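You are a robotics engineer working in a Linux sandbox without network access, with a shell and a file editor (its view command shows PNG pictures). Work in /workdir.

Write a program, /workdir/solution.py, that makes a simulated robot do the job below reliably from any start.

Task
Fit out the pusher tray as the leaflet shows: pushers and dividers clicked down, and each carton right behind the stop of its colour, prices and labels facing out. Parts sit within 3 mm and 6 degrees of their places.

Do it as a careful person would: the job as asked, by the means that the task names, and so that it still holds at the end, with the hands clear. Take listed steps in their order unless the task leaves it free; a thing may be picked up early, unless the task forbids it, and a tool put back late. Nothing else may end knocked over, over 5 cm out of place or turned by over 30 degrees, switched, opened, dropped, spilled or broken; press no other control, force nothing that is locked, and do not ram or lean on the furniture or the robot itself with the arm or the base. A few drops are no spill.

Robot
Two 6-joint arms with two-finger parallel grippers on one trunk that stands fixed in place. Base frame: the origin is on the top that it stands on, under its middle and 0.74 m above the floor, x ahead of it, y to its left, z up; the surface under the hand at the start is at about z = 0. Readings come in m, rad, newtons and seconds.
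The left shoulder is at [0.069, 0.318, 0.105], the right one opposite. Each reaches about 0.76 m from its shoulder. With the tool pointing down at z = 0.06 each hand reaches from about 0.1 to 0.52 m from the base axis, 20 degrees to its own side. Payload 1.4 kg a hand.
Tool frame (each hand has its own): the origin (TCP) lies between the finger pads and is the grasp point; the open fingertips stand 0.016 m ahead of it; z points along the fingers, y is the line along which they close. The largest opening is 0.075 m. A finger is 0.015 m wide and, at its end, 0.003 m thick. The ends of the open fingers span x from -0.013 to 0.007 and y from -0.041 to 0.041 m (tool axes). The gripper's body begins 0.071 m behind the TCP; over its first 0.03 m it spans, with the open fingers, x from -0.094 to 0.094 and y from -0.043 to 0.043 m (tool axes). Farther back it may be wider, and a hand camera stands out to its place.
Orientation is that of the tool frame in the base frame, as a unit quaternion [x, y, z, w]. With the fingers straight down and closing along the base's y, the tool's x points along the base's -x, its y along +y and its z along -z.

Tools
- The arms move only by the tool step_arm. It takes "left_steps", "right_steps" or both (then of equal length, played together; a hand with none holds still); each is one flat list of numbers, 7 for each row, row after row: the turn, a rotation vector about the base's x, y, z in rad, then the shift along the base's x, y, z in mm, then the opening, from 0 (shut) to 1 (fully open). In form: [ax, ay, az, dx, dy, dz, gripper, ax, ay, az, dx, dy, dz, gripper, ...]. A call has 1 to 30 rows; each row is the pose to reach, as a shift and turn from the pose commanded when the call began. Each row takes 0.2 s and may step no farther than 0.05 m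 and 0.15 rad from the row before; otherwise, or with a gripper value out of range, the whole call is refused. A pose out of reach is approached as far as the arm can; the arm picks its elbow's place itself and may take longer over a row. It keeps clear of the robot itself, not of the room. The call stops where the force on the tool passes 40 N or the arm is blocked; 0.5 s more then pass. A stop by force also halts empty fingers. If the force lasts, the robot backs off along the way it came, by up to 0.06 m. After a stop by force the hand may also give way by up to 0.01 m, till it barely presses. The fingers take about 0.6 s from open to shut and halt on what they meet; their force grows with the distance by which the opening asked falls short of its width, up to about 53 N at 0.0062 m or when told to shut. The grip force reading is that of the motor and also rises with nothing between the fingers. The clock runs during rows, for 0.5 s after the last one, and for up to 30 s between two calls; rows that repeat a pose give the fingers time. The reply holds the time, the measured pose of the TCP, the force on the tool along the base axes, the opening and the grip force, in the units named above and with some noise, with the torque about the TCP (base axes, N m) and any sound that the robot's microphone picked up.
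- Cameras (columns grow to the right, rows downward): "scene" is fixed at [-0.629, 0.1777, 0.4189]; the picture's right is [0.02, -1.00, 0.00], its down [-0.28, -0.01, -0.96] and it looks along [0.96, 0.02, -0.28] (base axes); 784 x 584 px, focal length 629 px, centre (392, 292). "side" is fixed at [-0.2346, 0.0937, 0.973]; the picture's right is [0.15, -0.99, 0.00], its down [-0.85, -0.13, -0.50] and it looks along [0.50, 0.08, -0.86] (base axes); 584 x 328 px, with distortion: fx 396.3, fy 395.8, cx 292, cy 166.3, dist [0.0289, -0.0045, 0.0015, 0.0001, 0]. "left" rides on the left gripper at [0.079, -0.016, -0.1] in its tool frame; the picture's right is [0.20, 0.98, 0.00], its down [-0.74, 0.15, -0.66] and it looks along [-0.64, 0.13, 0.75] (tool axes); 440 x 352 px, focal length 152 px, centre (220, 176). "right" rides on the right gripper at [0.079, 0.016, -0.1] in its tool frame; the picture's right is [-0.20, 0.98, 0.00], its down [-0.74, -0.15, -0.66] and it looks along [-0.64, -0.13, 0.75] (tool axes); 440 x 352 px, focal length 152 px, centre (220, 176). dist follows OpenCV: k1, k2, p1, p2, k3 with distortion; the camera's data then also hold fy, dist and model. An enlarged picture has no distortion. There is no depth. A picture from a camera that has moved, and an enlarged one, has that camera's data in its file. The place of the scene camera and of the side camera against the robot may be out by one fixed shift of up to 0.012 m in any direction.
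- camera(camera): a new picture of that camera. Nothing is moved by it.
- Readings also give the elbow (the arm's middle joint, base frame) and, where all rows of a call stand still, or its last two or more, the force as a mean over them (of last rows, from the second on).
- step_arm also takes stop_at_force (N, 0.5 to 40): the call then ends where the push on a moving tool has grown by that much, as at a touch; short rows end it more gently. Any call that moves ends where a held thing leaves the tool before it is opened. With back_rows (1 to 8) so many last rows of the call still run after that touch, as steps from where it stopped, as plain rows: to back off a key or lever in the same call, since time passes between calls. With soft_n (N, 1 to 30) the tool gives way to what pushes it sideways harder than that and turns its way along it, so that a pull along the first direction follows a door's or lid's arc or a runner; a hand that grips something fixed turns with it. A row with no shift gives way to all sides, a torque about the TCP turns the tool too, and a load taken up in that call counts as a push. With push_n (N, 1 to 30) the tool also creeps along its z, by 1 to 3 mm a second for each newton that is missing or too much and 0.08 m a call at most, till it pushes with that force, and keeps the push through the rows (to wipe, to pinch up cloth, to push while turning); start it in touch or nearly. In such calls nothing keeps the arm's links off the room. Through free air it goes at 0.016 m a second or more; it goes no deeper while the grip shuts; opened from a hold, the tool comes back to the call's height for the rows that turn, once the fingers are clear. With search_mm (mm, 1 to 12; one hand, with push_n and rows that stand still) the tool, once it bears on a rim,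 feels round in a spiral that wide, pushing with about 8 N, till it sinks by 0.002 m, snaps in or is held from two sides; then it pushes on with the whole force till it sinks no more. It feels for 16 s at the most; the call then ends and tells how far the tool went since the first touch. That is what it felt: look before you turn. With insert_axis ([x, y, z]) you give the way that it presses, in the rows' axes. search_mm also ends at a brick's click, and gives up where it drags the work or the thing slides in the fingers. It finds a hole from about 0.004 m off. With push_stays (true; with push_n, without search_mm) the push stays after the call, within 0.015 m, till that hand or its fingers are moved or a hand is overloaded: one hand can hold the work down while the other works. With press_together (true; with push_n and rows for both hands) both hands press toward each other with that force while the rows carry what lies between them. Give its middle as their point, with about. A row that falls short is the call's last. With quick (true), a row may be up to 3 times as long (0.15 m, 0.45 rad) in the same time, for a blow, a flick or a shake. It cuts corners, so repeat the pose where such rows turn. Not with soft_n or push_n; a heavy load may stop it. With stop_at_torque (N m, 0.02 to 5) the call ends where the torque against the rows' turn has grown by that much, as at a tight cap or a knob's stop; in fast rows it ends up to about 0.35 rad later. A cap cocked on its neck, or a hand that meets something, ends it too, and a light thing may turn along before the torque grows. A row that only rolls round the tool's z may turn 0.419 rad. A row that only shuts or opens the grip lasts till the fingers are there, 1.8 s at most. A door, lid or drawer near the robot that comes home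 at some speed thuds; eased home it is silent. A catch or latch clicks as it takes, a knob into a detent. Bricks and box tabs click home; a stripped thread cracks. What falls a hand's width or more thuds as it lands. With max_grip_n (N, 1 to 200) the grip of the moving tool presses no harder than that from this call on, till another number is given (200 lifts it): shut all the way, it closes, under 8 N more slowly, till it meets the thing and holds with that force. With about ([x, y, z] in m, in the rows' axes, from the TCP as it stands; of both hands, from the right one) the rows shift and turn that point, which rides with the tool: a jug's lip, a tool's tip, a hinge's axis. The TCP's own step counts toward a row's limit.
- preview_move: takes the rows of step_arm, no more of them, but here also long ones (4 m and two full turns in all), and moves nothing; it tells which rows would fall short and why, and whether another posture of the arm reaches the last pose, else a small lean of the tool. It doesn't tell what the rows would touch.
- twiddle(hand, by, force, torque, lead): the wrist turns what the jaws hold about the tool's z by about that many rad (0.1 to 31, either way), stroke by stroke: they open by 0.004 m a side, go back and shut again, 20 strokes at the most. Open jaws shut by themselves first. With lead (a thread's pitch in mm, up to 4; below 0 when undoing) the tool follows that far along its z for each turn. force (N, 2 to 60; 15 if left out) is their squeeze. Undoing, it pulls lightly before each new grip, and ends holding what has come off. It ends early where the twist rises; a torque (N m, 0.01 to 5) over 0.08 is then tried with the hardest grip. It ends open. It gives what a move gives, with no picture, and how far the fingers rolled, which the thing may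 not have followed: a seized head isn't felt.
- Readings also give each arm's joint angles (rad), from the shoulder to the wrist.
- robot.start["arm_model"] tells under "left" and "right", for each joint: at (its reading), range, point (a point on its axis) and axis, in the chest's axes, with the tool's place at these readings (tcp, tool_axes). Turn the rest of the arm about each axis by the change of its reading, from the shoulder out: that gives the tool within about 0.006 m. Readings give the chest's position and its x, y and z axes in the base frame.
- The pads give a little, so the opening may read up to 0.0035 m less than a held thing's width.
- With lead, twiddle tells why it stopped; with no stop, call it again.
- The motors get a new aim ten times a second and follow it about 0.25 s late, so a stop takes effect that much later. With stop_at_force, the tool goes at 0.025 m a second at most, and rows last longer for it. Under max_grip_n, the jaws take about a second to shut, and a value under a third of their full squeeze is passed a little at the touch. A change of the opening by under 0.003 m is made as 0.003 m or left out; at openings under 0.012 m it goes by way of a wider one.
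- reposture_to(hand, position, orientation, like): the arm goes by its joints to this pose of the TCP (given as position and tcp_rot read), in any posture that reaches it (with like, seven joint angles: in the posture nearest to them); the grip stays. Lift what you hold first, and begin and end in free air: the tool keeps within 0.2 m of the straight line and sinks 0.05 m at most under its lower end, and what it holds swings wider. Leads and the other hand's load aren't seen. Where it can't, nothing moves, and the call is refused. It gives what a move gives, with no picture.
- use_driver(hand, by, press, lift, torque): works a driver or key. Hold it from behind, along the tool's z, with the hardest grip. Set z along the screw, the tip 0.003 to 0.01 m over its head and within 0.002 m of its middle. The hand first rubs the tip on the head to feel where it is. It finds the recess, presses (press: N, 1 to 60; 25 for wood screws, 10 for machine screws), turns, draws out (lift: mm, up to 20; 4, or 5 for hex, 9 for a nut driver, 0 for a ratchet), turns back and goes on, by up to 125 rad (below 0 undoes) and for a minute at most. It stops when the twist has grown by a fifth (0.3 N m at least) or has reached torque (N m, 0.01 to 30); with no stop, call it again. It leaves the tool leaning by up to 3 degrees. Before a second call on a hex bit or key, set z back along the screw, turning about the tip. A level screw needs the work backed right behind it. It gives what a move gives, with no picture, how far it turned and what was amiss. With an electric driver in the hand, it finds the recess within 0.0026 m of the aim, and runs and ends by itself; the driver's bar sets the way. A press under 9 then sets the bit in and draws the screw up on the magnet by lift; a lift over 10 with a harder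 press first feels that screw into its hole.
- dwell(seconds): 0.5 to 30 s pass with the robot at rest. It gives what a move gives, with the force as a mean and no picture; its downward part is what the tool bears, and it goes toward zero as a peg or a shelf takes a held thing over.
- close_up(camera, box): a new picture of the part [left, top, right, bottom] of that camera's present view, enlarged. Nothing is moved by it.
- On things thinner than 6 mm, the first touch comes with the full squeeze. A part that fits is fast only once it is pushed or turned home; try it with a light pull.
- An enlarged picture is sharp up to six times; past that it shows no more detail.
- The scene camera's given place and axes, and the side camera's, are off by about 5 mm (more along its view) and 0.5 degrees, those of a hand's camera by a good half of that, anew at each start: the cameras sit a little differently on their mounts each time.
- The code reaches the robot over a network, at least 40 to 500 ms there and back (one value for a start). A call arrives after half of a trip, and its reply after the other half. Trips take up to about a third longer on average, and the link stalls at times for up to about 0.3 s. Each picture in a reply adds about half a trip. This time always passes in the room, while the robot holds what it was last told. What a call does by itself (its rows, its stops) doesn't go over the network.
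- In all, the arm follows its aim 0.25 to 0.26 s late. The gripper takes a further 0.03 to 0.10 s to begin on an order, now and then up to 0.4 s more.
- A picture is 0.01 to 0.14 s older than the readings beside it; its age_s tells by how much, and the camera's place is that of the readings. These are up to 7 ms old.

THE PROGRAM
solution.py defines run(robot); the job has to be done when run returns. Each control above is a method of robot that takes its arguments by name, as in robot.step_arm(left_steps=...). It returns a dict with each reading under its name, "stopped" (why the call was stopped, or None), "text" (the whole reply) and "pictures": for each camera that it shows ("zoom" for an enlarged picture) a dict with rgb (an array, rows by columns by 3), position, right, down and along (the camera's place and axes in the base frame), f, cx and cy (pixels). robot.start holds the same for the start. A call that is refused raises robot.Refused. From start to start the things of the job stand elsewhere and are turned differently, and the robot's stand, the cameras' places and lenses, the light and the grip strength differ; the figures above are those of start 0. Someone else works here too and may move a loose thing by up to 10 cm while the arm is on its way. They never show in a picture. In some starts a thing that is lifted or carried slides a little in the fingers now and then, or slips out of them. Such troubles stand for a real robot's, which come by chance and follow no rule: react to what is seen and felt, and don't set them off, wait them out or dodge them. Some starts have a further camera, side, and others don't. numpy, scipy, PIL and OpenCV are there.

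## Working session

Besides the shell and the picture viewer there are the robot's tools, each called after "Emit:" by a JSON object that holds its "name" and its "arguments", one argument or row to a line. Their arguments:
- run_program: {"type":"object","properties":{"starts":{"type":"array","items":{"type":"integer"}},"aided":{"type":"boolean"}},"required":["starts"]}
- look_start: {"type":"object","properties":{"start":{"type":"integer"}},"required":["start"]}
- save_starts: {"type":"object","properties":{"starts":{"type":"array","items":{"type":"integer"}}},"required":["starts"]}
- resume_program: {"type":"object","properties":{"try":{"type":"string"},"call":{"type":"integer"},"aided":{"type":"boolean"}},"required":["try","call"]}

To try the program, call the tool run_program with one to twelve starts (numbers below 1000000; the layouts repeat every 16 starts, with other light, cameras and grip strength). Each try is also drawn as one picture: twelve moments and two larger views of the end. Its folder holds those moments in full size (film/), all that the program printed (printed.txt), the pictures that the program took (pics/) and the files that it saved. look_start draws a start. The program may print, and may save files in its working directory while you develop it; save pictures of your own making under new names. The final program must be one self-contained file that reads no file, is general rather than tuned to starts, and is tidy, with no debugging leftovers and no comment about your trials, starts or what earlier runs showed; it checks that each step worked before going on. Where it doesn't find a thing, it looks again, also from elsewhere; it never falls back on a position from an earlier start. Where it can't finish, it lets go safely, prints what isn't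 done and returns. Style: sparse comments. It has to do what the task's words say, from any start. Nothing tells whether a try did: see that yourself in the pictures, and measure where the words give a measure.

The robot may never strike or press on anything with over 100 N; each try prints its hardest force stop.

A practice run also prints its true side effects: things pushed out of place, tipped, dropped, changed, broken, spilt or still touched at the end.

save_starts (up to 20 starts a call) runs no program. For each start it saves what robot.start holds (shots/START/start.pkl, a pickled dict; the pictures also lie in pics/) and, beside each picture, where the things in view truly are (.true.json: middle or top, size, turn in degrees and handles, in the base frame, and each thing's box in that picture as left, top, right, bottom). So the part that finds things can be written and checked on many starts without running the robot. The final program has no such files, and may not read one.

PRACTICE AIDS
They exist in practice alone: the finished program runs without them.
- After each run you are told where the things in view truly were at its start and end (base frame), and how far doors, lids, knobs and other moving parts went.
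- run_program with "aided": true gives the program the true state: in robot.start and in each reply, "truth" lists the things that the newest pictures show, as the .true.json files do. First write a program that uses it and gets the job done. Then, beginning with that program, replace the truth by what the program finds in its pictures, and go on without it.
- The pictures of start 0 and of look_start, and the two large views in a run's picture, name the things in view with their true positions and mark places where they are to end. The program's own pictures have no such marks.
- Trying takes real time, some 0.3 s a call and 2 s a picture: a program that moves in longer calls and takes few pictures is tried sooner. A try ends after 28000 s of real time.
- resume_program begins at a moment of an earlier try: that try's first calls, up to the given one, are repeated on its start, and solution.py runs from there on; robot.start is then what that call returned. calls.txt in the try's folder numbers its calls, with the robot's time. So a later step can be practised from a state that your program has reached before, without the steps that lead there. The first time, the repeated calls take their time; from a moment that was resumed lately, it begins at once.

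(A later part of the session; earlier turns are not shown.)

```bash
cd /workdir && cat src/40_space.py src/42_kinds.py src/47_find.py; cat dev/dbg.py dev/r0.py dev/ck.py
```

```text
# ---------------------------------------------------------------- keeping clear

AMPLE = 0.03


def room(movers, obstacles, stride=1):
    """The least room between moving shapes [(poses, shape)] and fixed ones [(pose, shape)], for each pose."""
    least = np.full(len(movers[0][0]), AMPLE)
    if not obstacles:
        return least
    middles = np.array([place(T, shape.middle) for T, shape in obstacles])
    radii = np.array([shape.radius for _, shape in obstacles])
    for poses, shape in movers:
        P = carried(poses, shape.middle[None])[:, 0]
        near = cdist(middles, P) < radii[:, None] + shape.radius + AMPLE
        for k in np.flatnonzero(near.any(1)):
            back, other = inv(obstacles[k][0]), obstacles[k][1]
            i = np.flatnonzero(near[k])
            i = i[other.distance(place(back, P[i])) < shape.radius + least[i]]
            if len(i):
                M = (back @ poses[i])[:, :3].swapaxes(0, 1).astype(np.float32)
                X = M[..., :3] @ shape.points[::stride].T + M[..., 3:]
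                d = (np.abs(X - other.middle[:, None, None]) - other.half[:, None, None]).max(0)
                close = d < least[i, None]
                d[close] = other.distance(X[:, close].T)
                least[i] = np.minimum(least[i], d.min(1))
    return least


def lowest(movers):
    return np.min([carried(poses, shape.corners)[..., 2].min(-1) for poses, shape in movers], axis=0)


class Space:
    """What one arm has to keep clear of; its load is (pose in the tool's frame, shape)."""

    def __init__(self, arm, obstacles, load=None, floor=0.0):
        self.arm, self.obstacles, self.load, self.floor = arm, obstacles, load, floor

    def hand(self, body):
        return body[:4] + ([(body[2][0] @ self.load[0], self.load[1])] if self.load else [])

    def height(self, Q):
        return lowest(self.hand(self.arm.body(Q, self.arm.gap)))

    def clearance(self, Q, gap, grazing=False):
        """The room in each posture; grazing lets the fingers and the load touch the table."""
        body = self.arm.body(Q, gap)
        hand, links = self.hand(body), body[4:]
        back = inv(links[0][0])
        own = np.minimum(room(hand, [(frame(self.arm.foot), ARM_FOOT)]),
                         room([(back @ T, shape) for T, shape in hand], [(np.eye(4), LINKS[0])]))
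        return np.min([room(hand, self.obstacles), room(links, self.obstacles) - 5 * MM, own - 7 * MM,
                       lowest(hand[2:4] if grazing else hand) - self.floor], axis=0)

    def route(self, start, goal, gap):
        """Waypoints from start to goal that keep clear, or None."""
        nodes = np.array([start, goal])
        ends = self.clearance(nodes, gap)
        rng = np.random.default_rng(1)
        weights, passes = np.array([1.5, 1, 1, 0.8, 0.7, 0.4]), {}

        def passable(i, j, margin):
            Q = np.linspace(nodes[i], nodes[j], int(np.abs((nodes[i] - nodes[j]) * weights).sum() / 0.06) + 4)
            ease = [r - 2 * MM + 0.03 * np.abs(Q - q).sum(1) for r, q in zip(ends, (start, goal))]
            need = np.minimum(margin, np.minimum(*ease))
            return all((self.clearance(Q[k::4], gap) >= need[k::4]).all() for k in (2, 0, 1, 3))

        for margin, count in ((0.022, 0), (0.022, 40), (0.018, 80), (0.012, 120)):
            t = rng.uniform(-0.4, 1.4, (4 * count, 1)).clip(0, 1)
            Q = start + t * (goal - start) + rng.normal(size=(len(t), 6)) * rng.uniform(0.03, 0.5, t.shape)
            Q[:, 1] -= rng.uniform(0, 0.6, len(Q))
            Q = Q[slack(Q) > 0.05][:count]
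            if len(Q):
                nodes = np.vstack([nodes, Q[self.clearance(Q, gap) > margin]])
            cost = cdist(nodes * weights, nodes * weights) + 0.2
            for _ in range(60):
                path = shortest(cost, 0, 1)
                if not path:
                    break
                for i, j in zip(path, path[1:]):
                    if (i, j, margin) not in passes:
                        passes[i, j, margin] = passes[j, i, margin] = passable(i, j, margin)
                    if not passes[i, j, margin]:
                        cost[i, j] = cost[j, i] = 0
                        break
                else:
                    return list(nodes[path[1:]])
        return None


def shortest(cost, start, goal):
    before = dijkstra(cost, indices=start, return_predecessors=True)[1]
    path = [goal]
    while before[path[0]] >= 0:
        path.insert(0, before[path[0]])
    return path if path[0] == start else None


# ---------------------------------------------------------------- kinds of things

def rests_of(shape):
    """The poses in which a shape stays on a level top."""
    weights = [ConvexHull(s.corners).volume for s in shape.solids]
    centre = np.average([s.corners.mean(0) for s in shape.solids], axis=0, weights=weights)
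    rests = []
    for *n, d in ConvexHull(shape.corners).equations:
        T = frame((0, 0, -d), Rotation.align_vectors([-UP], [n])[0].as_matrix())
        P, c = place(T, shape.corners), place(T, centre)
        margin = -(ConvexHull(P[P[:, 2] < 0.1 * MM, :2]).equations @ (*c[:2], 1)).max()
        if margin > 0.12 * c[2] and not any(R[2, :3] @ T[2, :3] > 0.995 for R in rests):
            rests.append(T)
    return sorted(rests, key=lambda T: -T[2, 2])


class Grasp:
    """The tool's pose on a thing, the width between the pads, their squeeze and how unwelcome the grasp is."""

    def __init__(self, G, width, squeeze, cost):
        self.G, self.width, self.squeeze, self.cost, self.mates = G, width, squeeze, cost, {}
        self.opening, self.parting = min(OPEN, width + 0.024), min(OPEN, width + 0.011)


def pinch(point, axis, width, bite=8, squeeze=200, cost=0.0):
    """Grasps from all round a closing axis, with the fingertips so far beyond the point (mm)."""
    k = 'xyz'.index(axis)
    y, z = np.eye(3)[k], np.eye(3)[k - 1]
    G = frame(np.array(point) * MM, np.c_[np.cross(y, z), y, z])
    return [Grasp(G @ turn(y=a * DEG) @ turn(z=roll) @ shift(z=(bite - 16) * MM), width * MM, squeeze, cost)
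            for a in range(0, 360, 15) for roll in (0, PI)]


class Kind:
    """A sort of thing. Its flips leave its shape as it is; its marks tell them apart."""

    def __init__(self, name, shape, stuff, axes='', rests=None, marks=None, pinches=()):
        self.name, self.shape, self.marks, self.pinches = name, shape, marks, pinches
        self.stuff = [STUFF[s] for s in stuff]
        self.flips = [np.eye(4)] + [frame(shape.middle) @ turn(**{a: PI}) @ frame(-shape.middle) for a in axes]
        self.rests = rests or rests_of(shape)

    def distance(self, A, B):
        P = self.shape.corners
        return min(np.linalg.norm(place(A @ F, P) - place(B, P), axis=1).max() for F in self.flips)

    def settled(self, T):
        """The nearest pose of rest."""
        m = place(T, self.shape.middle)
        R = min((R @ F for R in self.rests for F in self.flips),
                key=lambda R: np.linalg.norm(R[2, :3] - T[2, :3]) + 10 * abs(place(R, self.shape.middle)[2] - m[2]))
        R = turn(z=yaw_of(T @ inv(R))) @ R
        return shift(*(m - place(R, self.shape.middle))[:2]) @ R

    @cached_property
    def grasps(self):
        """The grasps in which only the pads touch the thing."""
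        grasps = sum(self.pinches, [])
        G, width = np.array([g.G for g in grasps]), np.array([g.width for g in grasps])
        body = [(G, PALM)] + [(G @ shift(0.079, y, -0.1), CAMERA) for y in (-0.016, 0.016)]
        own = [(np.eye(4), self.shape)]
        fine = (room(fingers(G, width + 6 * MM), own) > 0.5 * MM) & (room(body, own) > 8 * MM)
        return list(itertools.compress(grasps, fine))

    @cached_property
    def templates(self):
        """For each pose of rest on the table, points on the thing and points just beside it."""
        rng, templates = np.random.default_rng(0), []
        for R in self.rests:
            raised = place(R, self.shape.corners)[:, 2].min() > 0.005
            if raised or any(np.allclose((R @ F)[2], S[2], atol=0.004) for S, _, _ in templates for F in self.flips):
                continue
            R = shift(*-place(R, self.shape.middle)[:2]) @ R
            on = rng.permutation(place(R, self.shape.skin(0.007)))
            on = on[on[:, 2] < 0.1]
            off = on[rng.integers(len(on), size=2000)] + unit(rng.normal(size=(2000, 3))) * 0.018
            off = off[(self.shape.distance(place(inv(R), off)) > 0.011) & (off[:, 2] > 0) & (off[:, 2] < 0.1)]
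            templates.append((R, on[:110], off[:70]))
        return templates


def marks(shape, front, back):
    """Points on both faces, their normals, and whether they are printed over; front and back take x and z in mm."""
    w, d, h = shape.corners.max(0) / MM
    x, z = np.mgrid[8 - w:w - 7.9:(w - 8) / 2, 4:h - 3:4].reshape(2, -1)
    return (np.vstack([np.c_[x, 0 * x + y, z] for y in (-d, d)]) * MM, np.repeat([(0, -1, 0), (0, 1, 0)], len(x), 0),
            np.r_[front(x, z), back(x, z)])


def stop_kind(c):
    price = marks(STOPS[c], lambda x, z: abs(z - 31) < 9, lambda x, z: z < 0)
    side = WIDTH[c] / 2 - 9
    pinches = [pinch((x, 0, z), 'y', 4, bite, cost=abs(x) / 40 + (z != 34) / 2)
               for x in (-side, 0, side) for z, bite in ((39, 6), (34, 8), (10, 8))]
    pinches += [pinch((0, 0, 22), 'x', WIDTH[c], 2, 20, 1), pinch((0, 0, 22), 'z', 44, 2, 20, 1)]
    return Kind(c + ' stop', STOPS[c], [c], 'zxy', [shift(z=0.012)] + rests_of(STOPS[c]), price, pinches)


def carton_kind(c):
    label = marks(CARTONS[c], lambda x, z: (abs(z - 71) < 16) | (np.hypot(x, z - 33) < 0.28 * WIDTH[c]),
                  lambda x, z: abs(z - 18.5) < 13)
    pinches = [pinch((x, 0, z), 'y', 30, 8, 9, 0.1 * (x != 0)) for x, z in ((0, 77), (-9, 77), (9, 77), (0, 48), (0, 19))]
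    pinches += [pinch((0, 0, z), 'x', WIDTH[c], 8, 9, (WIDTH[c] - 36) / 30) for z in (77, 48, 19)]
    return Kind(c + ' carton', CARTONS[c], [c], 'zxy', marks=label, pinches=pinches)


UPRIGHT = [np.eye(4)]
TRAY_KIND = Kind('tray', TRAY, ['dark'], rests=UPRIGHT, pinches=[pinch((x, 84.3, 21), 'y', 8, 6) for x in (-25, 9)])
LEAFLET_KIND = Kind('leaflet', LEAFLET, ['grey', 'dark'], rests=UPRIGHT)
HOLDER_KIND = Kind('stop holder', HOLDER, ['wood'], 'z', UPRIGHT)
PUSHER_KIND = Kind('pusher', PUSHER, ['grey', 'dark'], pinches=[
    pinch((0, 65, 20), 'x', 25), pinch((0, 70, 23), 'x', 25, cost=0.6), pinch((0, -45, 5), 'x', 28, 3, cost=3), pinch((0, 0, 5), 'x', 28, 3, cost=3),
    pinch((0, -45, 5), 'z', 10, 6, cost=2), pinch((0, 0, 5), 'z', 10, 6, cost=2)])
DIVIDER_KIND = Kind('divider', DIVIDER, ['grey'], 'z', pinches=[
    *(pinch((0, y, 34), 'x', 3, cost=(y / 50) ** 2) for y in (-60, -25, 0, 25, 60)),
    *(pinch((0, y, 26), 'z', 52, 5, 25, 1 + (y / 50) ** 2) for y in (-40, 0, 40))])
STOP_KINDS = {c: stop_kind(c) for c in LANES}
CARTON_KINDS = {c: carton_kind(c) for c in LANES}


class Evidence:
    """What the shots say fills each cell over the table, leaving out what known things explain."""

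    CELL = np.array([0.005, 0.005, 0.008])

    def __init__(self, shots, known, area):
        low, high = area.min(0)[:2] - 0.14, area.max(0)[:2] + 0.14
        self.origin = np.r_[low, 0.004]
        self.size = np.r_[np.ceil((high - low) / self.CELL[:2]), 13].astype(int)
        self.P = P = np.float32(self.origin + np.indices(self.size).reshape(3, -1).T * self.CELL)
        self.inside = (cKDTree(area[:, :2]).query(P[::13, :2])[0] < 0.075).reshape(self.size[:2])
        self.votes = np.zeros((len(STUFF), len(P)), np.float32)
        for shot in shots:
            C, scene = shot.C, known + shot.robot()
            X = place(np.float32(inv(C)), P)
            far = np.linalg.norm(X, axis=1)
            left = (far < 0.65) & (C[2, 3] - P[:, 2] > 0.33 * far)
            for pic in shot.pictures[::-1]:
                i = np.flatnonzero(left)
                i = i[pic.shows(X[i], 1)]
                left[i] = False
                grid = np.stack(np.meshgrid(*(np.arange(2, n, 4) for n in pic.size)), -1)
                depth, rgb = cast(scene, C[:3, 3], pic.ray(grid.reshape(-1, 2)) @ C[:3, :3].T)
                depth = cv2.erode(depth.reshape(grid.shape[:2]), np.ones((3, 3)))
                expected = cv2.dilate(classify(rgb).reshape(depth.shape), np.ones((3, 3)))
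                u, v = pic.pixel(X[i]).astype(int).T
                stuff, cell = pic.stuff[v, u], (v // 4, u // 4)
                bare = (stuff == STUFF['table']) | (stuff == STUFF['dark']) & (stuff == expected[cell])
                new = (far[i] < depth[cell] + 0.005) & (bare | (stuff != expected[cell]))
                stuff[bare] = STUFF['table']
                self.votes[stuff[new], i[new]] += np.minimum(1, pic.f / far[i[new]] / 900)
        for T, shape in known:
            self.explain(T, shape)

    def explain(self, T, shape):
        X = place(inv(T), self.P)
        i = np.flatnonzero(np.linalg.norm(X - shape.middle, axis=1) < shape.radius + 0.02)
        self.votes[:, i[shape.distance(X[i]) < min(0.002 + 0.04 * shape.radius, 0.015)]] = 0

    def field(self, kind):
        E = (self.votes[kind.stuff].sum(0) - 1.5 * self.votes[STUFF['table']]) / (self.votes.sum(0) + 0.3)
        return E.reshape(self.size)

    def support(self, kind, T):
        cells = np.round((place(T, kind.shape.points) - self.origin) / self.CELL).astype(int).clip(0, self.size - 1)
        return self.field(kind)[tuple(cells.T)].mean()

    def guesses(self, kind, count, yaws=np.arange(0, 360, 5) * DEG):
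        """The poses in which the kind's shape matches the cells best."""
        pad = int(kind.shape.radius / self.CELL[0]) + 6
        E = np.pad(self.field(kind), ((pad, pad), (pad, pad), (0, 0)))
        strides, found = np.array(E.strides) // E.itemsize, []
        for R, on, off in kind.templates:
            level = int(on[np.linalg.norm(on[:, :2], axis=1).argmin(), 2] / self.CELL[2])
            cells = np.argwhere(cv2.dilate(E[..., level].copy(), np.ones((3, 3))) * np.pad(self.inside, pad) > 0.2)
            for yaw in yaws if len(cells) else []:
                a, b = (np.take(E, (cells @ strides[:2])[:, None] + (np.round(
                    (place(turn(z=yaw), P) - (0, 0, 0.004)) / self.CELL).astype(int) @ strides)) for P in (on, off))
                score = a.mean(1) - np.maximum(1.1 * b, 0.15 * b).mean(1)
                for k in np.argsort(-score)[:150]:
                    if score[k] > 0:
                        found.append((score[k], *self.origin[:2] + (cells[k] - pad) * self.CELL[:2], yaw, R))
        guesses, places = [], []
        for score, x, y, yaw, R in sorted(found, key=lambda f: -f[0])[:5000]:
            T = flat(x, y, yaw) @ R
            near = [S for S, at in zip(guesses, places) if np.hypot(x - at[0], y - at[1]) < 0.07]
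            if len(near) < 4 and all(kind.distance(T, S) > 0.014 + 0.05 * kind.shape.radius for S in near):
                guesses.append(T)
                places.append((x, y))
                if len(guesses) == count:
                    break
        return guesses


class Match:
    """A guess of where a thing rests, fitted to the shots that show it best."""

    def __init__(self, kind, T, shots, others, reach=8, most=4):
        shape = kind.shape
        P = place(T, shape.points[::len(shape.points) // 50 + 1])
        worth = [np.minimum(shot.detail(P, others)[2], 1200).mean() for shot in shots]
        shots = [shots[i] for i in np.argsort(worth)[::-1][:most] if worth[i] > max(60, 0.4 * max(worth))]
        views = [[v for v in shot.views(others) if v[0].shows(place(inv(v[1]), P)).any()] for shot in shots]
        prior = belief(T, 1.5 * reach * MM, 1.2 * MM, 0.4 * DEG, 1.5 * reach * MM / shape.radius)
        T = Fit([v for some in views for v in some], shape, T, prior, np.geomspace(reach, 2, 5), 11).T
        prior = belief(T, 2.5 * MM, 2 * MM, 0.5 * DEG, 1 * DEG)
        self.fits = {shot: Fit(some, shape, T, prior, (3, 2, 1.3, 0.8)) for shot, some in zip(shots, views)}
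        self.kind, self.T = kind, kind.settled(T)
        self.seen = sum(fit.seen for fit in self.fits.values())
        self.score = sum(fit.hits for fit in self.fits.values()) / (self.seen + 10)


def facing(kind, T, shots, others):
    """The flip of a pose that fits the print on the thing best, and by how much."""
    P, normals, printed = kind.marks
    merit = np.array([-6.0 * ((T @ F)[2, 2] < -0.5) for F in kind.flips])
    for shot in shots:
        if np.linalg.norm(shot.C[:3, 3] - T[:3, 3]) < 0.45 and shot.wide.shows(place(inv(shot.C), T[:3, 3])):
            for k, F in enumerate(kind.flips):
                X = place(T @ F, P)
                slant = (unit(shot.C[:3, 3] - X) * (normals @ (T @ F)[:3, :3].T)).sum(1)
                best, uv, fine = shot.detail(X, others)
                weight = (fine * slant / 300 - 0.4).clip(0, 1)
                i = np.flatnonzero(weight)
                stuff = np.array([pic.stuff for pic in shot.pictures])[(best[i], *uv[i].astype(int).T[::-1])]
                merit[k] -= 0.2 * weight[i] @ np.where(stuff == STUFF['wood'], 0.5, (stuff != kind.stuff[0]) != printed[i])
    order = np.argsort(-merit)
    return kind.flips[order[0]], merit[order[0]] - merit[order[1]]


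import pickle, time, os, json
np.set_printoptions(linewidth=200, suppress=True, precision=1)
U = np.array([1e3] * 3 + [1 / DEG] * 3)
T0 = time.time(); CALLS = [0]; TROUBLES = [0]; MAXTROUBLE = 99; STOP = [lambda job: False]
class Halt(Exception): pass
def log(*a):
    with open('log.txt', 'a') as f: print('%4d c%d' % (time.time() - T0, CALLS[0]), *a, file=f)
def log_reply(arm, reply):
    with open('rec.txt', 'a') as f: print(CALLS[0], int(arm.side == 'left'), *np.round(np.r_[arm.aim, arm.q, arm.force, reply[arm.side + '_wrist_torque']], 5), file=f)
    extra = ' '.join(l for l in reply['text'].split('\n') if not l.startswith(tuple(k for k in reply if k != 'text') + ('chest', 'left_', 'right_')))
    if reply['stopped'] or extra.strip() or 'short' in reply['text'] or 'reach' in reply['text']: log('   reply', arm.side, arm.force, reply['stopped'], extra[:400], ' '.join(l for l in reply['text'].split('\n') if 'reach' in l)[:300])
def show(steps):
    return ' '.join('%s[%s w%.0f t%.0f]%s'%(a.side[0],','.join('%.0f'%v for v in g.G[:3,3]*1e3),g.width*1e3,np.arccos(-g.G[2,2])/DEG,h if isinstance(h,str) else '') for a,g,X,h in steps)
def keep(name, shot, fit):
    os.makedirs('fits', exist_ok=True); ims = []
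    for p in [p for s in (shot if isinstance(shot, list) else [shot]) for p in s.pictures]:
        im = cv2.resize(p.rgb.clip(0, 255).astype('u1'), (550, 440), interpolation=cv2.INTER_CUBIC); k = 550 / p.size[0]
        for e in fit.edges:
            if e.pic is p:
                for u, d, w, sc in zip(e.found - e.miss[:, None] * e.normal, e.miss, e.clear, e.scale):
                    cv2.circle(im, tuple(np.round((u * k - .5) * 8).astype(int)), 9, (0, 255, 0) if abs(d) < np.hypot(.8, .00035 * sc) and w > 0 else (255, 0, 0), -1, cv2.LINE_AA, 3)
        ims.append(im)
    if ims: cv2.imwrite('fits/%04d_%s%d.jpg' % (CALLS[0], name, len(os.listdir('fits'))), np.hstack(ims)[..., ::-1])
def halt(job):
    TROUBLES[0] += 1
    if TROUBLES[0] > MAXTROUBLE: raise Halt()
class Counted:
    def __init__(s, r): s.r, s.start, s.Refused = r, r.start, r.Refused
    def __getattr__(s, n):
        def f(**k):
            CALLS[0] += 1; o = getattr(s.r, n)(**k)
            if n == 'camera' and o.get('truth'):
                with open('truth.jsonl', 'a') as g: print(json.dumps([CALLS[0], [{a: b for a, b in t.items() if a in ('name', 'centre', 'yaw', 'tilt')} for t in o['truth']]]), file=g)
            return o
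        return f
def singles(robot):
    D = {k: v for k, v in globals().items() if isinstance(v, (type, Kind, Shape)) and getattr(v, '__module__', '') == Kind.__module__}
    for c in LANES: D.update({'sk' + c: STOP_KINDS[c], 'ck' + c: CARTON_KINDS[c], 's' + c: STOPS[c], 'c' + c: CARTONS[c]})
    for i, st in enumerate(STAGES):
        for j, s in enumerate(st): D['seat%d%d' % (i, j)] = s
    D['robot'] = robot; return D
def dump(obj, robot, f):
    ids = {id(v): k for k, v in singles(robot).items()}
    class P(pickle.Pickler):
        def persistent_id(s, o): return 'none' if isinstance(o, Picture) else ids.get(id(o))
    P(open(f, 'wb')).dump(obj)
def undump(f, robot):
    D = {**singles(robot), 'none': None}
    class Q(pickle.Unpickler):
        def persistent_load(s, k): return D[k]
    return Q(open(f, 'rb')).load()
def checkpoint(job):
    os.makedirs('ck', exist_ok=True); L, job.lookouts = job.lookouts, None
    dump(job, job.robot, 'ck/%d.pkl' % CALLS[0]); job.lookouts = L; log('CK')
    if STOP[0](job): raise Halt()
def restore(robot, run, call):
    import glob
    job = undump(glob.glob('/workdir/runs/%s*/ck/%d.pkl' % (run, call))[0], robot); job.lookouts = {a: lookouts(a) for a in job.arms}; CALLS[0] = call; return job
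def run(robot):
    robot = Counted(robot)
    job = restore(robot, *RESUME) if RESUME else Job(robot)
    try:
        job.work()
        job.finish()
    except Halt: print('halted')
    import resource; log('END', resource.getrusage(resource.RUSAGE_SELF).ru_maxrss // 1024, 'MB', '%.0f s cpu' % time.process_time())
exec(open('/workdir/dev/env.py').read())
_l=log; exec(open('/workdir/dev/dbg.py').read()); log=_l; log_reply=lambda *a:None
def load(run,call): return restore(fake(int(run.split('start')[1])%16),run,call)
```

```bash
cd /workdir && cat dev/tt.py; tail -c 1500 runs/026_start48/truth.jsonl; echo; grep -n -E "STEP|TROUBLE|seated\?" runs/026_start41/log.txt | cut -c1-200 | tail -75
```

```text
import json,sys,numpy as np
run,name,a,b=sys.argv[1],sys.argv[2],int(sys.argv[3]),int(sys.argv[4]); tray=None
for l in open(f'/workdir/runs/{run}/truth.jsonl'):
    c,T=json.loads(l)
    tray=next((t for t in T if 'tray' in t['name']),tray)
    if a<=c<=b:
        y=np.radians(tray['yaw']); R=np.array([[np.cos(y),np.sin(y)],[-np.sin(y),np.cos(y)]])
        for t in T:
            if name in t['name']:
                p=R@(np.array(t['centre'][:2])-tray['centre'][:2])*1e3-(0,4)
                print(c,t['name'][:10],'x %.1f y %.1f z %.0f'%(*p,t['centre'][2]*1e3),'yaw',t['yaw']-tray['yaw'],'tilt',t.get('tilt'))
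438, 0.228, 0.038], "yaw": -138.0, "tilt": 0}, {"name": "pusher paddle", "centre": [0.405, 0.143, 0.045]}, {"name": "pusher paddle", "centre": [0.357, 0.1, 0.045]}]]
[885, [{"name": "shelf tray", "centre": [0.368, 0.171, 0.013], "yaw": -138.0, "tilt": 0}, {"name": "red lane stop", "centre": [0.358, 0.278, 0.034], "yaw": -138.0, "tilt": 0}, {"name": "hot spice carton", "centre": [0.368, 0.263, 0.07], "yaw": -138.0, "tilt": 0}, {"name": "green lane stop", "centre": [0.315, 0.241, 0.034], "yaw": -138.0, "tilt": 4}, {"name": "stew spice carton", "centre": [0.327, 0.225, 0.07], "yaw": -139.0, "tilt": 0}, {"name": "blue lane stop", "centre": [0.269, 0.198, 0.034], "yaw": -138.0, "tilt": 0}, {"name": "fish spice carton", "centre": [0.281, 0.182, 0.07], "yaw": -139.0, "tilt": 0}, {"name": "pusher track", "centre": [0.418, 0.211, 0.029], "yaw": -138.0, "tilt": 0}, {"name": "pusher track", "centre": [0.377, 0.173, 0.029], "yaw": -138.0, "tilt": 0}, {"name": "pusher track", "centre": [0.33, 0.13, 0.029], "yaw": -138.0, "tilt": 0}, {"name": "shelf divider", "centre": [0.304, 0.107, 0.038], "yaw": -138.0, "tilt": 0}, {"name": "shelf divider", "centre": [0.355, 0.153, 0.038], "yaw": -138.0, "tilt": 0}, {"name": "shelf divider", "centre": [0.399, 0.193, 0.038], "yaw": -138.0, "tilt": 0}, {"name": "shelf divider", "centre": [0.438, 0.228, 0.038], "yaw": -138.0, "tilt": 0}, {"name": "pusher paddle", "centre": [0.405, 0.143, 0.045]}, {"name": "pusher paddle", "centre": [0.446, 0.18, 0.045]}]]

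111: 472 c240 STEP pusher held 0.2 l[-1,64,27 w25 t14] 0
121: 517 c259    seated? pusher 0.92 0.92 163 [ 0.3 -0.2  1.9 -0.4  0.3  0.1]
129: 545 c269 STEP pusher [ 257.7 -197.6    0. ] 3.8 r[0,65,28 w25 t0]table l[0,63,28 w25 t15] 0
137: 578 c280 TROUBLE the right arm did not get to the end of its move
142: 597 c294 STEP pusher [ 258.2 -200.9    0. ] 3.8 r[0,67,28 w25 t15]table l[0,63,28 w25 t15] 0
149: 615 c302 TROUBLE something is in the way of the right hand
151: 619 c303 STEP pusher [ 258.2 -200.9    0. ] 4.3 r[0,63,28 w25 t15]table l[0,63,28 w25 t15] 0
161: 646 c316 STEP pusher held 4.0 r[1,61,25 w25 t14]table l[1,61,25 w25 t14] 0
166: 683 c327 STEP pusher [320.6 -18.8   0. ] 0.8 l[0,63,28 w25 t15] 0
175: 713 c340 STEP pusher held 0.3 l[-1,61,27 w25 t14] 0
186: 766 c361    seated? pusher 0.71 0.71 231 [ 1.   0.3  2.1 -0.8  0.5 -0.2]
194: 793 c373 STEP divider [590.9 211.2   0. ] 1.8 l[0,4,41 w3 t30] 0
204: 818 c385 STEP divider held 0.6 l[1,6,42 w3 t30] 0
222: 890 c410 STEP divider [618.7 235.6   0. ] 2.1 l[0,4,41 w3 t30] 12
231: 916 c421 STEP divider held 0.6 l[1,7,40 w3 t29] 0
247: 985 c444 STEP divider [725.4 315.    0. ] 4.5 l[0,-31,40 w3 t45] 24
255:1012 c455 STEP divider held 1.1 l[-0,-31,41 w3 t44] 0
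275:1103 c482 STEP divider [667.1 299.6   7.7] 15.1 l[8,8,26 w52 t90]air r[0,-27,42 w3 t15]table l[0,27,42 w3 t15] 0
280:1126 c491 TROUBLE the left hand did not get hold of the divider
282:1132 c492 STEP divider [667.1 299.6   7.7] 15.7 l[8,48,26 w52 t90]air r[0,0,42 w3 t0]table l[0,-27,42 w3 t15] 0
291:1166 c505 STEP divider held 10.2 l[10,46,26 w52 t90]air r[0,0,42 w3 t0]table l[0,-27,42 w3 t15] 0
302:1228 c523 STEP divider held 3.9 r[-1,1,43 w3 t0]table l[0,-27,42 w3 t15] 0
308:1264 c535 STEP divider [366.  -72.9   0. ] 0.9 l[0,-27,42 w3 t15] 0
316:1297 c547 STEP divider held 0.2 l[-0,-30,40 w3 t14] 0
334:1379 c574 STEP blue stop [431.8 452.6  12. ] 0.5 l[2,0,42 w4 t15] 0
344:1406 c585 STEP blue stop held 0.2 l[2,-0,43 w4 t15] 0
359:1470 c610    seated? blue stop 0.75 0.75 101 [ 0.3 -0.2 -0.2 -0.1 -0.  -0.2]
361:1472 c611 STEP green stop [490.3 504.3  12. ] 0.6 l[2,0,42 w4 t15] 0
372:1507 c626 STEP green stop held 0.2 l[3,-1,37 w4 t14] 0
387:1580 c651    seated? green stop 0.70 0.70 91 [ 0.4 -0.1 -0.3 -0.1  0.2 -0.6]
389:1582 c652 STEP red stop [373.1 400.9  12. ] 1.4 l[13,0,42 w4 t0] 0
397:1614 c665 STEP red stop held 0.6 l[15,-1,42 w4 t0] 0
413:1683 c691    seated? red stop 0.75 0.75 78 [0.5 0.2 0.1 0.  0.1 0.2]
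415:1685 c692 STEP blue carton [204.8  18.7   0. ] 0.3 l[-0,0,56 w30 t0] 0
426:1722 c707 STEP blue carton held 0.0 l[1,-0,55 w30 t1] 0
449:1797 c740    seated? blue carton 0.72 0.72 136 [ 0.3  1.7 -0.5 -0.  -0.  -0.7]
451:1798 c741 STEP red carton [ 143.9 -129.1   -0. ] 0.9 l[0,-2,85 w44 t15] 0
459:1828 c754 STEP red carton held 0.2 l[0,-0,83 w44 t16] 0
483:1915 c789    seated? red carton 0.67 0.67 141 [-0.2  0.3  0.4 -0.  -0.3  1. ]
485:1919 c789 STEP green carton [239.2 118.2   0. ] 3.4 l[-0,0,56 w30 t0]table l[2,0,85 w30 t15] 0
494:1955 c804 STEP green carton held 3.4 l[0,0,56 w30 t1]table l[2,0,85 w30 t15] 0
500:1992 c816 STEP green carton [211.2 296.4  -0. ] 0.4 l[2,0,85 w30 t15] 0
508:2015 c827 STEP green carton held 0.2 l[2,-0,83 w30 t15] 0
541:2141 c874    seated? green carton 0.68 0.68 121 [ 1.   1.9 -0.1 -0.2  0.4  0. ]
545:2154 c882    seated? red carton 0.60 0.60 68 [-0.6  1.2  0.5 -0.   0.1  0.3]
546:2154 c882    seated? green carton 0.66 0.66 121 [1.3 2.5 0.9 0.5 0.2 0.1]
547:2154 c882 TROUBLE the green carton does not sit right
549:2154 c882 STEP green carton [359.1 240.8  23.2] 0.6 l[2,0,85 w30 t15] 0
557:2182 c892 STEP green carton held 0.2 l[4,-0,84 w30 t15] 0
580:2264 c925    seated? green carton 0.67 0.67 121 [ 0.8  1.7 -0.2 -0.1  0.5 -0. ]
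584:2278 c933    seated? red carton 0.61 0.61 66 [-0.2  1.4  0.4 -0.1 -0.2  0.2]
585:2278 c933    seated? green carton 0.66 0.66 121 [1.5 2.2 1.  0.4 0.2 0.2]
586:2278 c933 TROUBLE the green carton does not sit right
588:2278 c933 STEP green carton [358.7 240.8  23.3] 0.6 l[2,0,85 w30 t15] 0
596:2307 c943 STEP green carton held 0.2 l[4,0,84 w30 t15] 0
619:2386 c976    seated? green carton 0.70 0.70 120 [ 0.6  1.2 -0.2 -0.2  0.4 -0.5]
623:2398 c984    seated? red carton 0.60 0.60 72 [-0.5  0.8  0.7 -0.   0.  -0.2]
624:2398 c984    seated? green carton 0.65 0.65 122 [ 1.1  1.9  0.9  0.5  0.2 -0.2]
625:2398 c984 TROUBLE the green carton does not sit right
627:2398 c984 STEP green carton [358.9 241.2  23.2] 0.7 l[2,0,85 w30 t15] 0
635:2423 c994 STEP green carton held 0.2 l[5,0,84 w30 t16] 0
658:2508 c1027    seated? green carton 0.66 0.66 121 [-0.2  1.5 -0.1 -0.1  0.5  0.5]
662:2521 c1035    seated? red carton 0.55 0.55 69 [-0.7  0.7  0.8  0.  -0.  -0.1]
663:2521 c1035    seated? green carton 0.69 0.69 120 [0.4 2.1 0.9 0.4 0.1 0.7]
664:2522 c1035    seated? blue carton 0.75 0.75 100 [ 1.4  2.   0.9  0.1  0.1 -1.2]
665:2522 c1035 TROUBLE the blue carton does not sit right
667:2522 c1035 STEP blue carton [308.9 200.2  23.2] 0.1 l[2,0,85 w30 t15] 0
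675:2551 c1045 STEP blue carton held 0.0 l[1,-0,84 w30 t15] 0
699:2646 c1079    seated? blue carton 0.70 0.70 138 [ 0.1  0.3 -0.2 -0.   0.4 -0.1]
703:2670 c1088    seated? red carton 0.51 0.51 93 [-0.8  0.7  0.9  0.1  0.2  0.3]
704:2670 c1088    seated? green carton 0.51 0.51 190 [ 0.3  2.   1.2 -0.1  0.4  0.8]
705:2670 c1088 TROUBLE the green carton does not sit right
707:2670 c1088 STEP green carton [359.7 242.1  23.5] 0.7 l[2,0,85 w30 t15] 0
715:2703 c1098 STEP green carton held 0.2 l[4,-0,84 w30 t15] 0
716:2704 c1098 TROUBLE no free way for the left arm
```

```bash
cd /workdir && for r in 026_start41 026_start48 026_start52; do echo $r; L=$(tail -1 runs/$r/truth.jsonl | cut -d, -f1 | tr -d '['); python3 dev/tt.py $r 'spice' $L $L;  python3 dev/tt.py $r 'lane stop' $L $L; done; python3 dev/tt.py 026_start41 stew 860 1090 | awk '{k=$4" "$5" "$6" "$7" "$8" "$9; if(k!=p)print; p=k}'; cat shots/0/pics/*scene*.true.json | head -c 1500
```

```text
026_start41
1097 hot spice  x -63.8 y -73.3 z 70 yaw 1.0 tilt 0
1097 stew spice x -8.0 y -69.5 z 151 yaw 1.0 tilt 1
1097 fish spice x 56.9 y -72.0 z 70 yaw 1.0 tilt 0
1097 red lane s x -62.7 y -90.9 z 34 yaw 1.0 tilt 0
1097 green lane x -6.5 y -91.4 z 34 yaw 0.0 tilt 4
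1097 blue lane  x 56.8 y -91.2 z 34 yaw 0.0 tilt 4
026_start48
885 hot spice  x -61.6 y -72.4 z 70 yaw 0.0 tilt 0
885 stew spice x -5.7 y -71.6 z 70 yaw -1.0 tilt 0
885 fish spice x 57.3 y -70.4 z 70 yaw -1.0 tilt 0
885 red lane s x -64.2 y -90.2 z 34 yaw 0.0 tilt 0
885 green lane x -7.5 y -91.5 z 34 yaw 0.0 tilt 4
885 blue lane  x 55.5 y -90.3 z 34 yaw 0.0 tilt 0
026_start52
811 hot spice  x -65.1 y -71.8 z 70 yaw 0.0 tilt 0
811 stew spice x -7.1 y -71.6 z 70 yaw -1.0 tilt 0
811 fish spice x 56.0 y -71.9 z 70 yaw 2.0 tilt 0
811 red lane s x -63.4 y -90.9 z 34 yaw 0.0 tilt 0
811 green lane x -7.5 y -90.1 z 34 yaw 0.0 tilt 0
811 blue lane  x 56.2 y -91.0 z 34 yaw 0.0 tilt 2
862 stew spice x -6.3 y -72.2 z 79 yaw -1.0 tilt 1
871 stew spice x -6.5 y -70.8 z 70 yaw 0.0 tilt 0
891 stew spice x -10.7 y -64.8 z 176 yaw 0.0 tilt 6
896 stew spice x -4.4 y -36.5 z 148 yaw -1.0 tilt 2
901 stew spice x -6.5 y -43.8 z 117 yaw 0.0 tilt 1
907 stew spice x -6.5 y -43.8 z 101 yaw -1.0 tilt 0
913 stew spice x -4.9 y -72.1 z 77 yaw -1.0 tilt 0
922 stew spice x -5.7 y -71.4 z 70 yaw 0.0 tilt 0
942 stew spice x -10.7 y -64.8 z 176 yaw 0.0 tilt 6
947 stew spice x -2.4 y -35.5 z 148 yaw -1.0 tilt 2
952 stew spice x -6.5 y -43.8 z 118 yaw 0.0 tilt 1
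958 stew spice x -5.7 y -44.4 z 101 yaw -1.0 tilt 1
960 stew spice x -6.5 y -43.8 z 101 yaw -1.0 tilt 1
964 stew spice x -4.9 y -72.1 z 77 yaw -1.0 tilt 0
966 stew spice x -5.7 y -71.4 z 77 yaw -1.0 tilt 0
973 stew spice x -5.7 y -71.4 z 70 yaw 0.0 tilt 0
993 stew spice x -12.1 y -65.0 z 176 yaw 0.0 tilt 6
998 stew spice x -2.2 y -36.9 z 149 yaw -1.0 tilt 2
1003 stew spice x -6.5 y -43.8 z 118 yaw 0.0 tilt 1
1009 stew spice x -5.9 y -43.0 z 101 yaw -1.0 tilt 1
1011 stew spice x -5.9 y -43.0 z 102 yaw -1.0 tilt 1
1015 stew spice x -6.5 y -70.8 z 78 yaw -1.0 tilt 1
1024 stew spice x -6.5 y -70.8 z 70 yaw 1.0 tilt 0
{"time_s": 0.0, "things": [{"name": "shelf tray", "centre": [0.368, 0.171, 0.013], "size": [0.212, 0.192, 0.026], "yaw": -138.0, "tilt": 0, "foot_top_z": [0.0, 0.026], "box": [329, 323, 475, 395]}, {"name": "red lane stop", "centre": [0.373, 0.401, 0.034], "size": [0.044, 0.004, 0.044], "yaw": -116.0, "tilt": 0, "foot_top_z": [0.012, 0.056]}, {"name": "hot spice carton", "centre": [0.167, 0.055, 0.048], "size": [0.044, 0.03, 0.096], "yaw": -142.0, "tilt": 0, "foot_top_z": [0.0, 0.096], "box": [473, 347, 512, 425]}, {"name": "green lane stop", "centre": [0.44, 0.542, 0.034], "size": [0.052, 0.004, 0.044], "yaw": -116.0, "tilt": 0, "foot_top_z": [0.012, 0.056], "box": [197, 313, 221, 334]}, {"name": "stew spice carton", "centre": [0.187, 0.228, 0.048], "size": [0.052, 0.03, 0.096], "yaw": -158.0, "tilt": 0, "foot_top_z": [0.0, 0.096], "box": [354, 339, 385, 417]}, {"name": "blue lane stop", "centre": [0.406, 0.471, 0.034], "size": [0.06, 0.004, 0.044], "yaw": -116.0, "tilt": 0, "foot_top_z": [0.012, 0.056], "box": [228, 319, 245, 339]}, {"name": "fish spice carton", "centre": [0.065, 0.117, 0.048], "size": [0.06, 0.03, 0.096], "yaw": -157.0, "tilt": 0, "foot_top_z":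 [0.0, 0.096], "box": [430, 373, 475, 467]}, {"name": "pusher track", "centre": [0.256, -0.171, 0.017], "size": [0.028, 0.174, 0.034], "yaw": -144.0, "tilt": 0, "foot_top_z": [0.0, 0.034], "box": [589, 361, 669, 408]}, {"name": "pusher track", "centre": [0.275, -0.059, 0.017], "size": [0.028, 0.174, 0.034], "yaw": -1
```

```bash
cd /workdir && sed -n 428,486p runs/026_start48/log.txt | cut -c1-200; python3 dev/tt.py 026_start48 'spice' 750 885 | awk '{k=$2; v=$4" "$5" "$6" "$7" "$8" "$9" "$11" "$13; if(v!=p[k])print; p[k]=v}'
```

```text
1708 c751 STEP red carton held 0.7 l[-1,-1,52 w30 t1] 0
1724 c757    tray left 0.63 481 [-0.7 -0.7 -1.7 -0.1 -0.   0. ]
1725 c759    tray right 0.61 278 [-2.3 -3.3 -0.1 -0.4 -0.1  0.5]
1725 c759    grip 0.71 164 [-0.8  0.   0.4  0.4  0.2  0. ] gap 29.1
1725 c759    facing True 9.3
1732 c760    settle 0 [-0.6 -0.7 -0.5 -0.  -0.1  0.2] 1.1
1733 c762    tray left 0.66 469 [ 1.1 -0.5 -0.9 -0.1 -0.  -0.1]
1734 c764    tray right 0.60 296 [-2.2 -3.2 -0.3 -0.3 -0.   0.4]
1735 c764    grip 0.65 137 [ 0.  -0.1  1.   0.1  0.2  0.2] gap 29.1
1735 c764    facing True 8.2
1741 c765    settle 0 [ 0.   0.3  2.2 -0.3  0.3 -0.2] 1.2
1747 c768    tray left 0.68 476 [ 0.9 -0.4 -0.6 -0.3 -0.2 -0. ]
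1749 c770    tray right 0.62 339 [-2.5 -3.2 -0.2 -0.3  0.   0.5]
1749 c770    grip 0.69 93 [ 1.4 -0.2 -0.7 -0.1  0.7 -0. ] gap 29.1
1749 c770    facing True 8.6
1756 c771    creep [-0.8 -0.2 -2.9] [ 0.   0.3 -0.1] lag [-0.8 -0.2 -2.9] [-0.9  0.  -1.1]
1763 c772    settle 0 [ 0.7 -0.1  0.5  0.   0.   0. ] 0.8
1764 c774    tray left 0.76 438 [ 1.1  0.  -1.  -0.3 -0.2 -0.1]
1765 c776    tray right 0.65 350 [-2.5 -3.2 -0.7 -0.4  0.2  0.5]
1765 c776    grip 0.66 93 [ 0.4 -0.   0.3  0.1  0.1 -0.1] gap 29.1
1765 c776    facing True 8.1
1772 c782    tray left 0.68 447 [ 1.7 -0.9 -0.9 -0.2 -0.  -0.1]
1773 c784    tray right 0.65 360 [-2.5 -2.9 -0.6 -0.4  0.2  0.5]
1773 c784    seated? red carton 0.64 0.64 122 [ 1.9  0.6 -0.4  0.1 -0.1  0. ]
1774 c785 CK
1774 c785 STEP green carton [190.1 224.4   0. ] 0.4 l[2,0,85 w30 t15] 0
1781 c790    confirm green carton 0.73 82 [ 0.3 -1.8 -0.9  0.1 -0.2 -0. ]
1781 c790    review blue carton 0.00 0 0.0
1784 c791    settle 0 [-0.5  0.  -1.3  0.1  0.1 -0.1] 0.6
1787 c792    creep [-0.4 -0.2 -0.9] [ 0.1  0.1 -0.1] lag [-0.4 -0.2 -0.9] [-1.6  0.2  0.1]
1789 c793    shut gap 29.1 [0.5 0.7 0.4]
1797 c797    grip 0.62 101 [ 0.7  0.5  0.2 -0.1 -0.5 -0. ] gap 29.1
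1797 c797 CK
1797 c797 STEP green carton held 0.2 l[3,-1,84 w30 t16] 0
1808 c803    tray left 0.62 442 [-1.9 -0.6 -0.7 -0.3 -0.   0.3]
1809 c805    tray right 0.62 192 [-2.3 -2.7 -0.3 -0.4 -0.1  0.5]
1809 c805    grip 0.63 161 [-0.8 -0.6  0.8  0.5  0.4  0.5] gap 29.1
1809 c805    facing True 12.4
1814 c806    settle 0 [ 0.6  0.2  0.6 -0.2  0.2  0.1] 0.9
1815 c808    tray left 0.64 429 [-0.8  0.1 -0.6 -0.1 -0.1  0.1]
1816 c810    tray right 0.60 220 [-2.1 -3.1 -0.6 -0.3 -0.2  0.4]
1816 c810    grip 0.64 153 [0.  0.6 0.3 0.  0.2 0.5] gap 29.1
1816 c810    facing True 12.2
1822 c813    tray left 0.62 432 [-1.3 -0.1 -0.1 -0.3 -0.1  0.3]
1823 c815    tray right 0.63 243 [-1.8 -2.5  0.2 -0.1 -0.1  0.3]
1823 c815    grip 0.62 136 [ 0.9 -0.5 -0.5  0.2  0.5  0.4] gap 29.1
1823 c815    facing True 12.4
1831 c816    creep [-0.5  1.  -3.2] [-0.4  0.5  0.2] lag [-0.5  1.  -3.2] [-0.7  0.5 -2. ]
1838 c817    settle 0 [ 0.7  1.4  0.5 -0.3  0.2  0.1] 1.9
1839 c819    tray left 0.68 405 [-0.3  0.2 -0.4 -0.3 -0.1  0. ]
1840 c821    tray right 0.66 278 [-1.9 -2.3 -0.2 -0.3  0.1  0.4]
1841 c821    grip 0.55 118 [-0.4  0.1 -0.2  0.1 -0.2 -0. ] gap 29.4
1841 c821    facing True 11.2
1849 c822    settle 0 [ 0.   0.3  0.3 -0.3 -0.1 -0. ] 0.8
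1857 c828    tray left 0.67 437 [-1.1 -0.4 -0.9 -0.  -0.1 -0.1]
1858 c830    tray right 0.69 278 [-1.7 -1.8  0.  -0.2  0.   0.3]
1859 c830    seated? green carton 0.69 0.69 134 [ 1.7  0.9  0.  -0.2  0.3 -0.6]
1859 c830 CK
1859 c830 STEP blue carton [ 66.9 112.8   0. ] 0.7 l[-0,0,85 w30 t0] 0
750 hot spice  x 227.6 y -50.1 z 174 yaw -5.0 tilt 7
750 stew spice x 96.4 y -167.5 z 48 yaw -20.0 tilt 0
750 fish spice x 261.3 y -166.6 z 48 yaw -19.0 tilt 0
756 hot spice  x -56.5 y -47.3 z 154 yaw 1.0 tilt 6
761 hot spice  x -65.9 y -42.9 z 119 yaw 0.0 tilt 0
767 hot spice  x -63.1 y -42.7 z 99 yaw 0.0 tilt 0
773 hot spice  x -62.3 y -71.7 z 76 yaw 0.0 tilt 1
781 hot spice  x -61.6 y -72.4 z 70 yaw 0.0 tilt 0
796 stew spice x 94.3 y -154.8 z 196 yaw -19.0 tilt 20
802 stew spice x -5.3 y -38.3 z 152 yaw -1.0 tilt 2
807 stew spice x -8.0 y -41.2 z 119 yaw 0.0 tilt 0
812 stew spice x -6.5 y -41.2 z 100 yaw -1.0 tilt 1
818 stew spice x -7.0 y -73.1 z 76 yaw -1.0 tilt 1
827 stew spice x -5.7 y -71.6 z 70 yaw -1.0 tilt 0
843 fish spice x 270.6 y -154.8 z 180 yaw -20.0 tilt 23
849 fish spice x 61.1 y -48.2 z 150 yaw 1.0 tilt 8
854 fish spice x 55.0 y -40.1 z 119 yaw 0.0 tilt 1
860 fish spice x 57.9 y -41.3 z 102 yaw 0.0 tilt 1
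866 fish spice x 58.0 y -71.1 z 78 yaw -1.0 tilt 1
875 fish spice x 57.3 y -70.4 z 70 yaw -1.0 tilt 0
```

```bash
cd /workdir && grep -n -E "STEP|TROUBLE|slid|seated\?" runs/026_start47/log.txt | cut -c1-200 | head -40; sed -n 48,56p runs/026_start47/log.txt | cut -c1-200; echo; grep -n -E "STEP|TROUBLE|slid|seated\?" runs/026_start37/log.txt | cut -c1-200 | head -60
```

```text
52: 250 c151    slid [38.  0.  0.] [ 2.8  1.2 -0.5] [-7.  -2.1  0.8]
55: 258 c157 STEP pusher [362.5 122.5   0. ] 1.3 l[0,63,28 w25 t15] 0
64: 281 c168 STEP pusher held 0.2 l[1,63,29 w25 t15] 0
75: 338 c189    seated? pusher 0.72 0.72 241 [ 0.4  0.8  2.2 -1.   0.4  0.1]
84: 362 c200 STEP pusher [334.4  62.9   0. ] 0.9 l[0,65,28 w25 t0] 0
93: 390 c211 STEP pusher held 0.2 l[0,65,28 w25 t0] 0
104: 442 c232    seated? pusher 0.78 0.78 211 [-0.6 -0.   2.  -0.8 -0.7 -0. ]
112: 465 c242 STEP pusher [341.5 -95.4   0. ] 3.9 r[0,65,28 w25 t0]table l[0,65,28 w25 t0] 0
121: 500 c257 STEP pusher held 3.2 r[1,64,25 w25 t1]table l[1,64,25 w25 t1] 0
126: 540 c268 STEP pusher [288.4 -52.5   0. ] 0.9 l[0,65,28 w25 t0] 0
134: 574 c281 STEP pusher held 0.4 l[-0,67,29 w25 t0] 0
145: 623 c301    seated? pusher 0.72 0.72 246 [ 0.6  0.   2.1 -0.7  0.7 -0.2]
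155: 649 c313 STEP divider [305.  453.6   0. ] 1.3 l[0,25,42 w3 t0] 0
167: 670 c324 STEP divider held 0.0 l[-1,27,41 w3 t0] 0
191: 752 c361    seated? divider 0.86 0.86 218 [0.1 0.  0.9 0.2 0.2 0.2]
199: 773 c371 STEP divider [309.2 512.5   0. ] 1.3 l[0,-25,42 w3 t0] 0
214: 798 c384 STEP divider held 0.5 l[1,-26,39 w3 t0] 0
231: 860 c410 STEP divider [312.  567.1   0. ] 3.1 l[0,60,42 w3 t0] 0
245: 890 c423 STEP divider held 0.0 l[0,59,41 w3 t0] 0
265: 972 c449 STEP divider [297.8 658.6   0. ] 5.2 l[0,58,42 w3 t15] 0
276: 997 c460 STEP divider held 1.4 l[1,57,40 w3 t15] 0
298:1084 c492    seated? divider 0.76 0.76 223 [-1.  -0.4  0.8 -0.   1.9 -0. ]
304:1105 c500 STEP red stop [165.8 515.8  12. ] 1.7 l[13,0,42 w4 t0] 0
315:1133 c512 STEP red stop held 0.2 l[13,0,41 w4 t1] 0
330:1197 c537    seated? red stop 0.75 0.75 91 [-0.2  0.3 -0.2 -0.7  0.1  0.2]
332:1231 c538 TROUBLE no way was found to fit the next part
334:1255 c538 TROUBLE no way was found to fit the next part
336:1280 c538 TROUBLE no way was found to fit the next part
338:1304 c538 TROUBLE no way was found to fit the next part
340:1327 c538 TROUBLE no way was found to fit the next part
342:1350 c538 TROUBLE no way was found to fit the next part
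344:1374 c538 TROUBLE no way was found to fit the next part
346:1398 c538 TROUBLE no way was found to fit the next part
348:1423 c538 TROUBLE no way was found to fit the next part
 237 c147    settle 0 [ 0.3 -1.   1.2  0.4  0.   0.1] 1.2
 241 c148    creep [-2.9 -0.3 -3.5] [ 0.4 -0.   0.2] lag [-2.9 -0.3 -3.5] [-1.2 -0.1 -0.9]
 242 c149    creep [ 1.8 -0.2  0.8] [-0.2 -0.   0.1] lag [ 0.1 -0.3 -1.3] [-0.1 -0.1 -1. ]
 244 c150    shut gap 7.7 [0.8 0.6 0.6]
 250 c151    slid [38.  0.  0.] [ 2.8  1.2 -0.5] [-7.  -2.1  0.8]
 258 c157    tray left 0.81 392 [-0.6 -3.2  0.2 -0.7 -0.2 -0.3]
 258 c157 CK
 258 c157 STEP pusher [362.5 122.5   0. ] 1.3 l[0,63,28 w25 t15] 0
 263 c161    confirm pusher 0.89 156 [-0.7 -0.4 -0.   0.1 -0.2  0. ]

52: 244 c165 TROUBLE something is in the way of the left hand
60: 269 c176    slid [29.  -7.8  0. ] [ 2.7 -1.7 -0.5] [-5.8 -0.2 -0.1]
63: 276 c182 STEP pusher [ 206.1 -131.9    0. ] 1.4 l[0,63,28 w25 t15] 0
74: 304 c195 STEP pusher held 0.9 l[-1,64,25 w25 t15] 0
85: 355 c216    seated? pusher 0.67 0.67 238 [ 0.4  0.7  2.  -1.1  0.2  0. ]
93: 376 c226 STEP pusher [359.6  14.7   0. ] 1.4 l[0,63,28 w25 t15] 0
101: 397 c235 TROUBLE the left arm did not get to the end of its move
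132: 744 c485 STEP pusher [388.1  81.3   0. ] 2.9 l[0,63,28 w25 t15] 0
140: 775 c500 STEP pusher held 0.3 l[-0,65,28 w25 t15] 0
151: 824 c522    seated? pusher 0.75 0.75 223 [-0.4  0.1  2.  -0.8 -0.5  0.2]
186:1218 c779 TROUBLE no way was found to fit the next part
214:1581 c1023 TROUBLE no way was found to fit the next part
242:1932 c1271 TROUBLE no way was found to fit the next part
270:2284 c1518 TROUBLE no way was found to fit the next part
298:2621 c1762 TROUBLE no way was found to fit the next part
326:2982 c2005 TROUBLE no way was found to fit the next part
354:3352 c2251 TROUBLE no way was found to fit the next part
```

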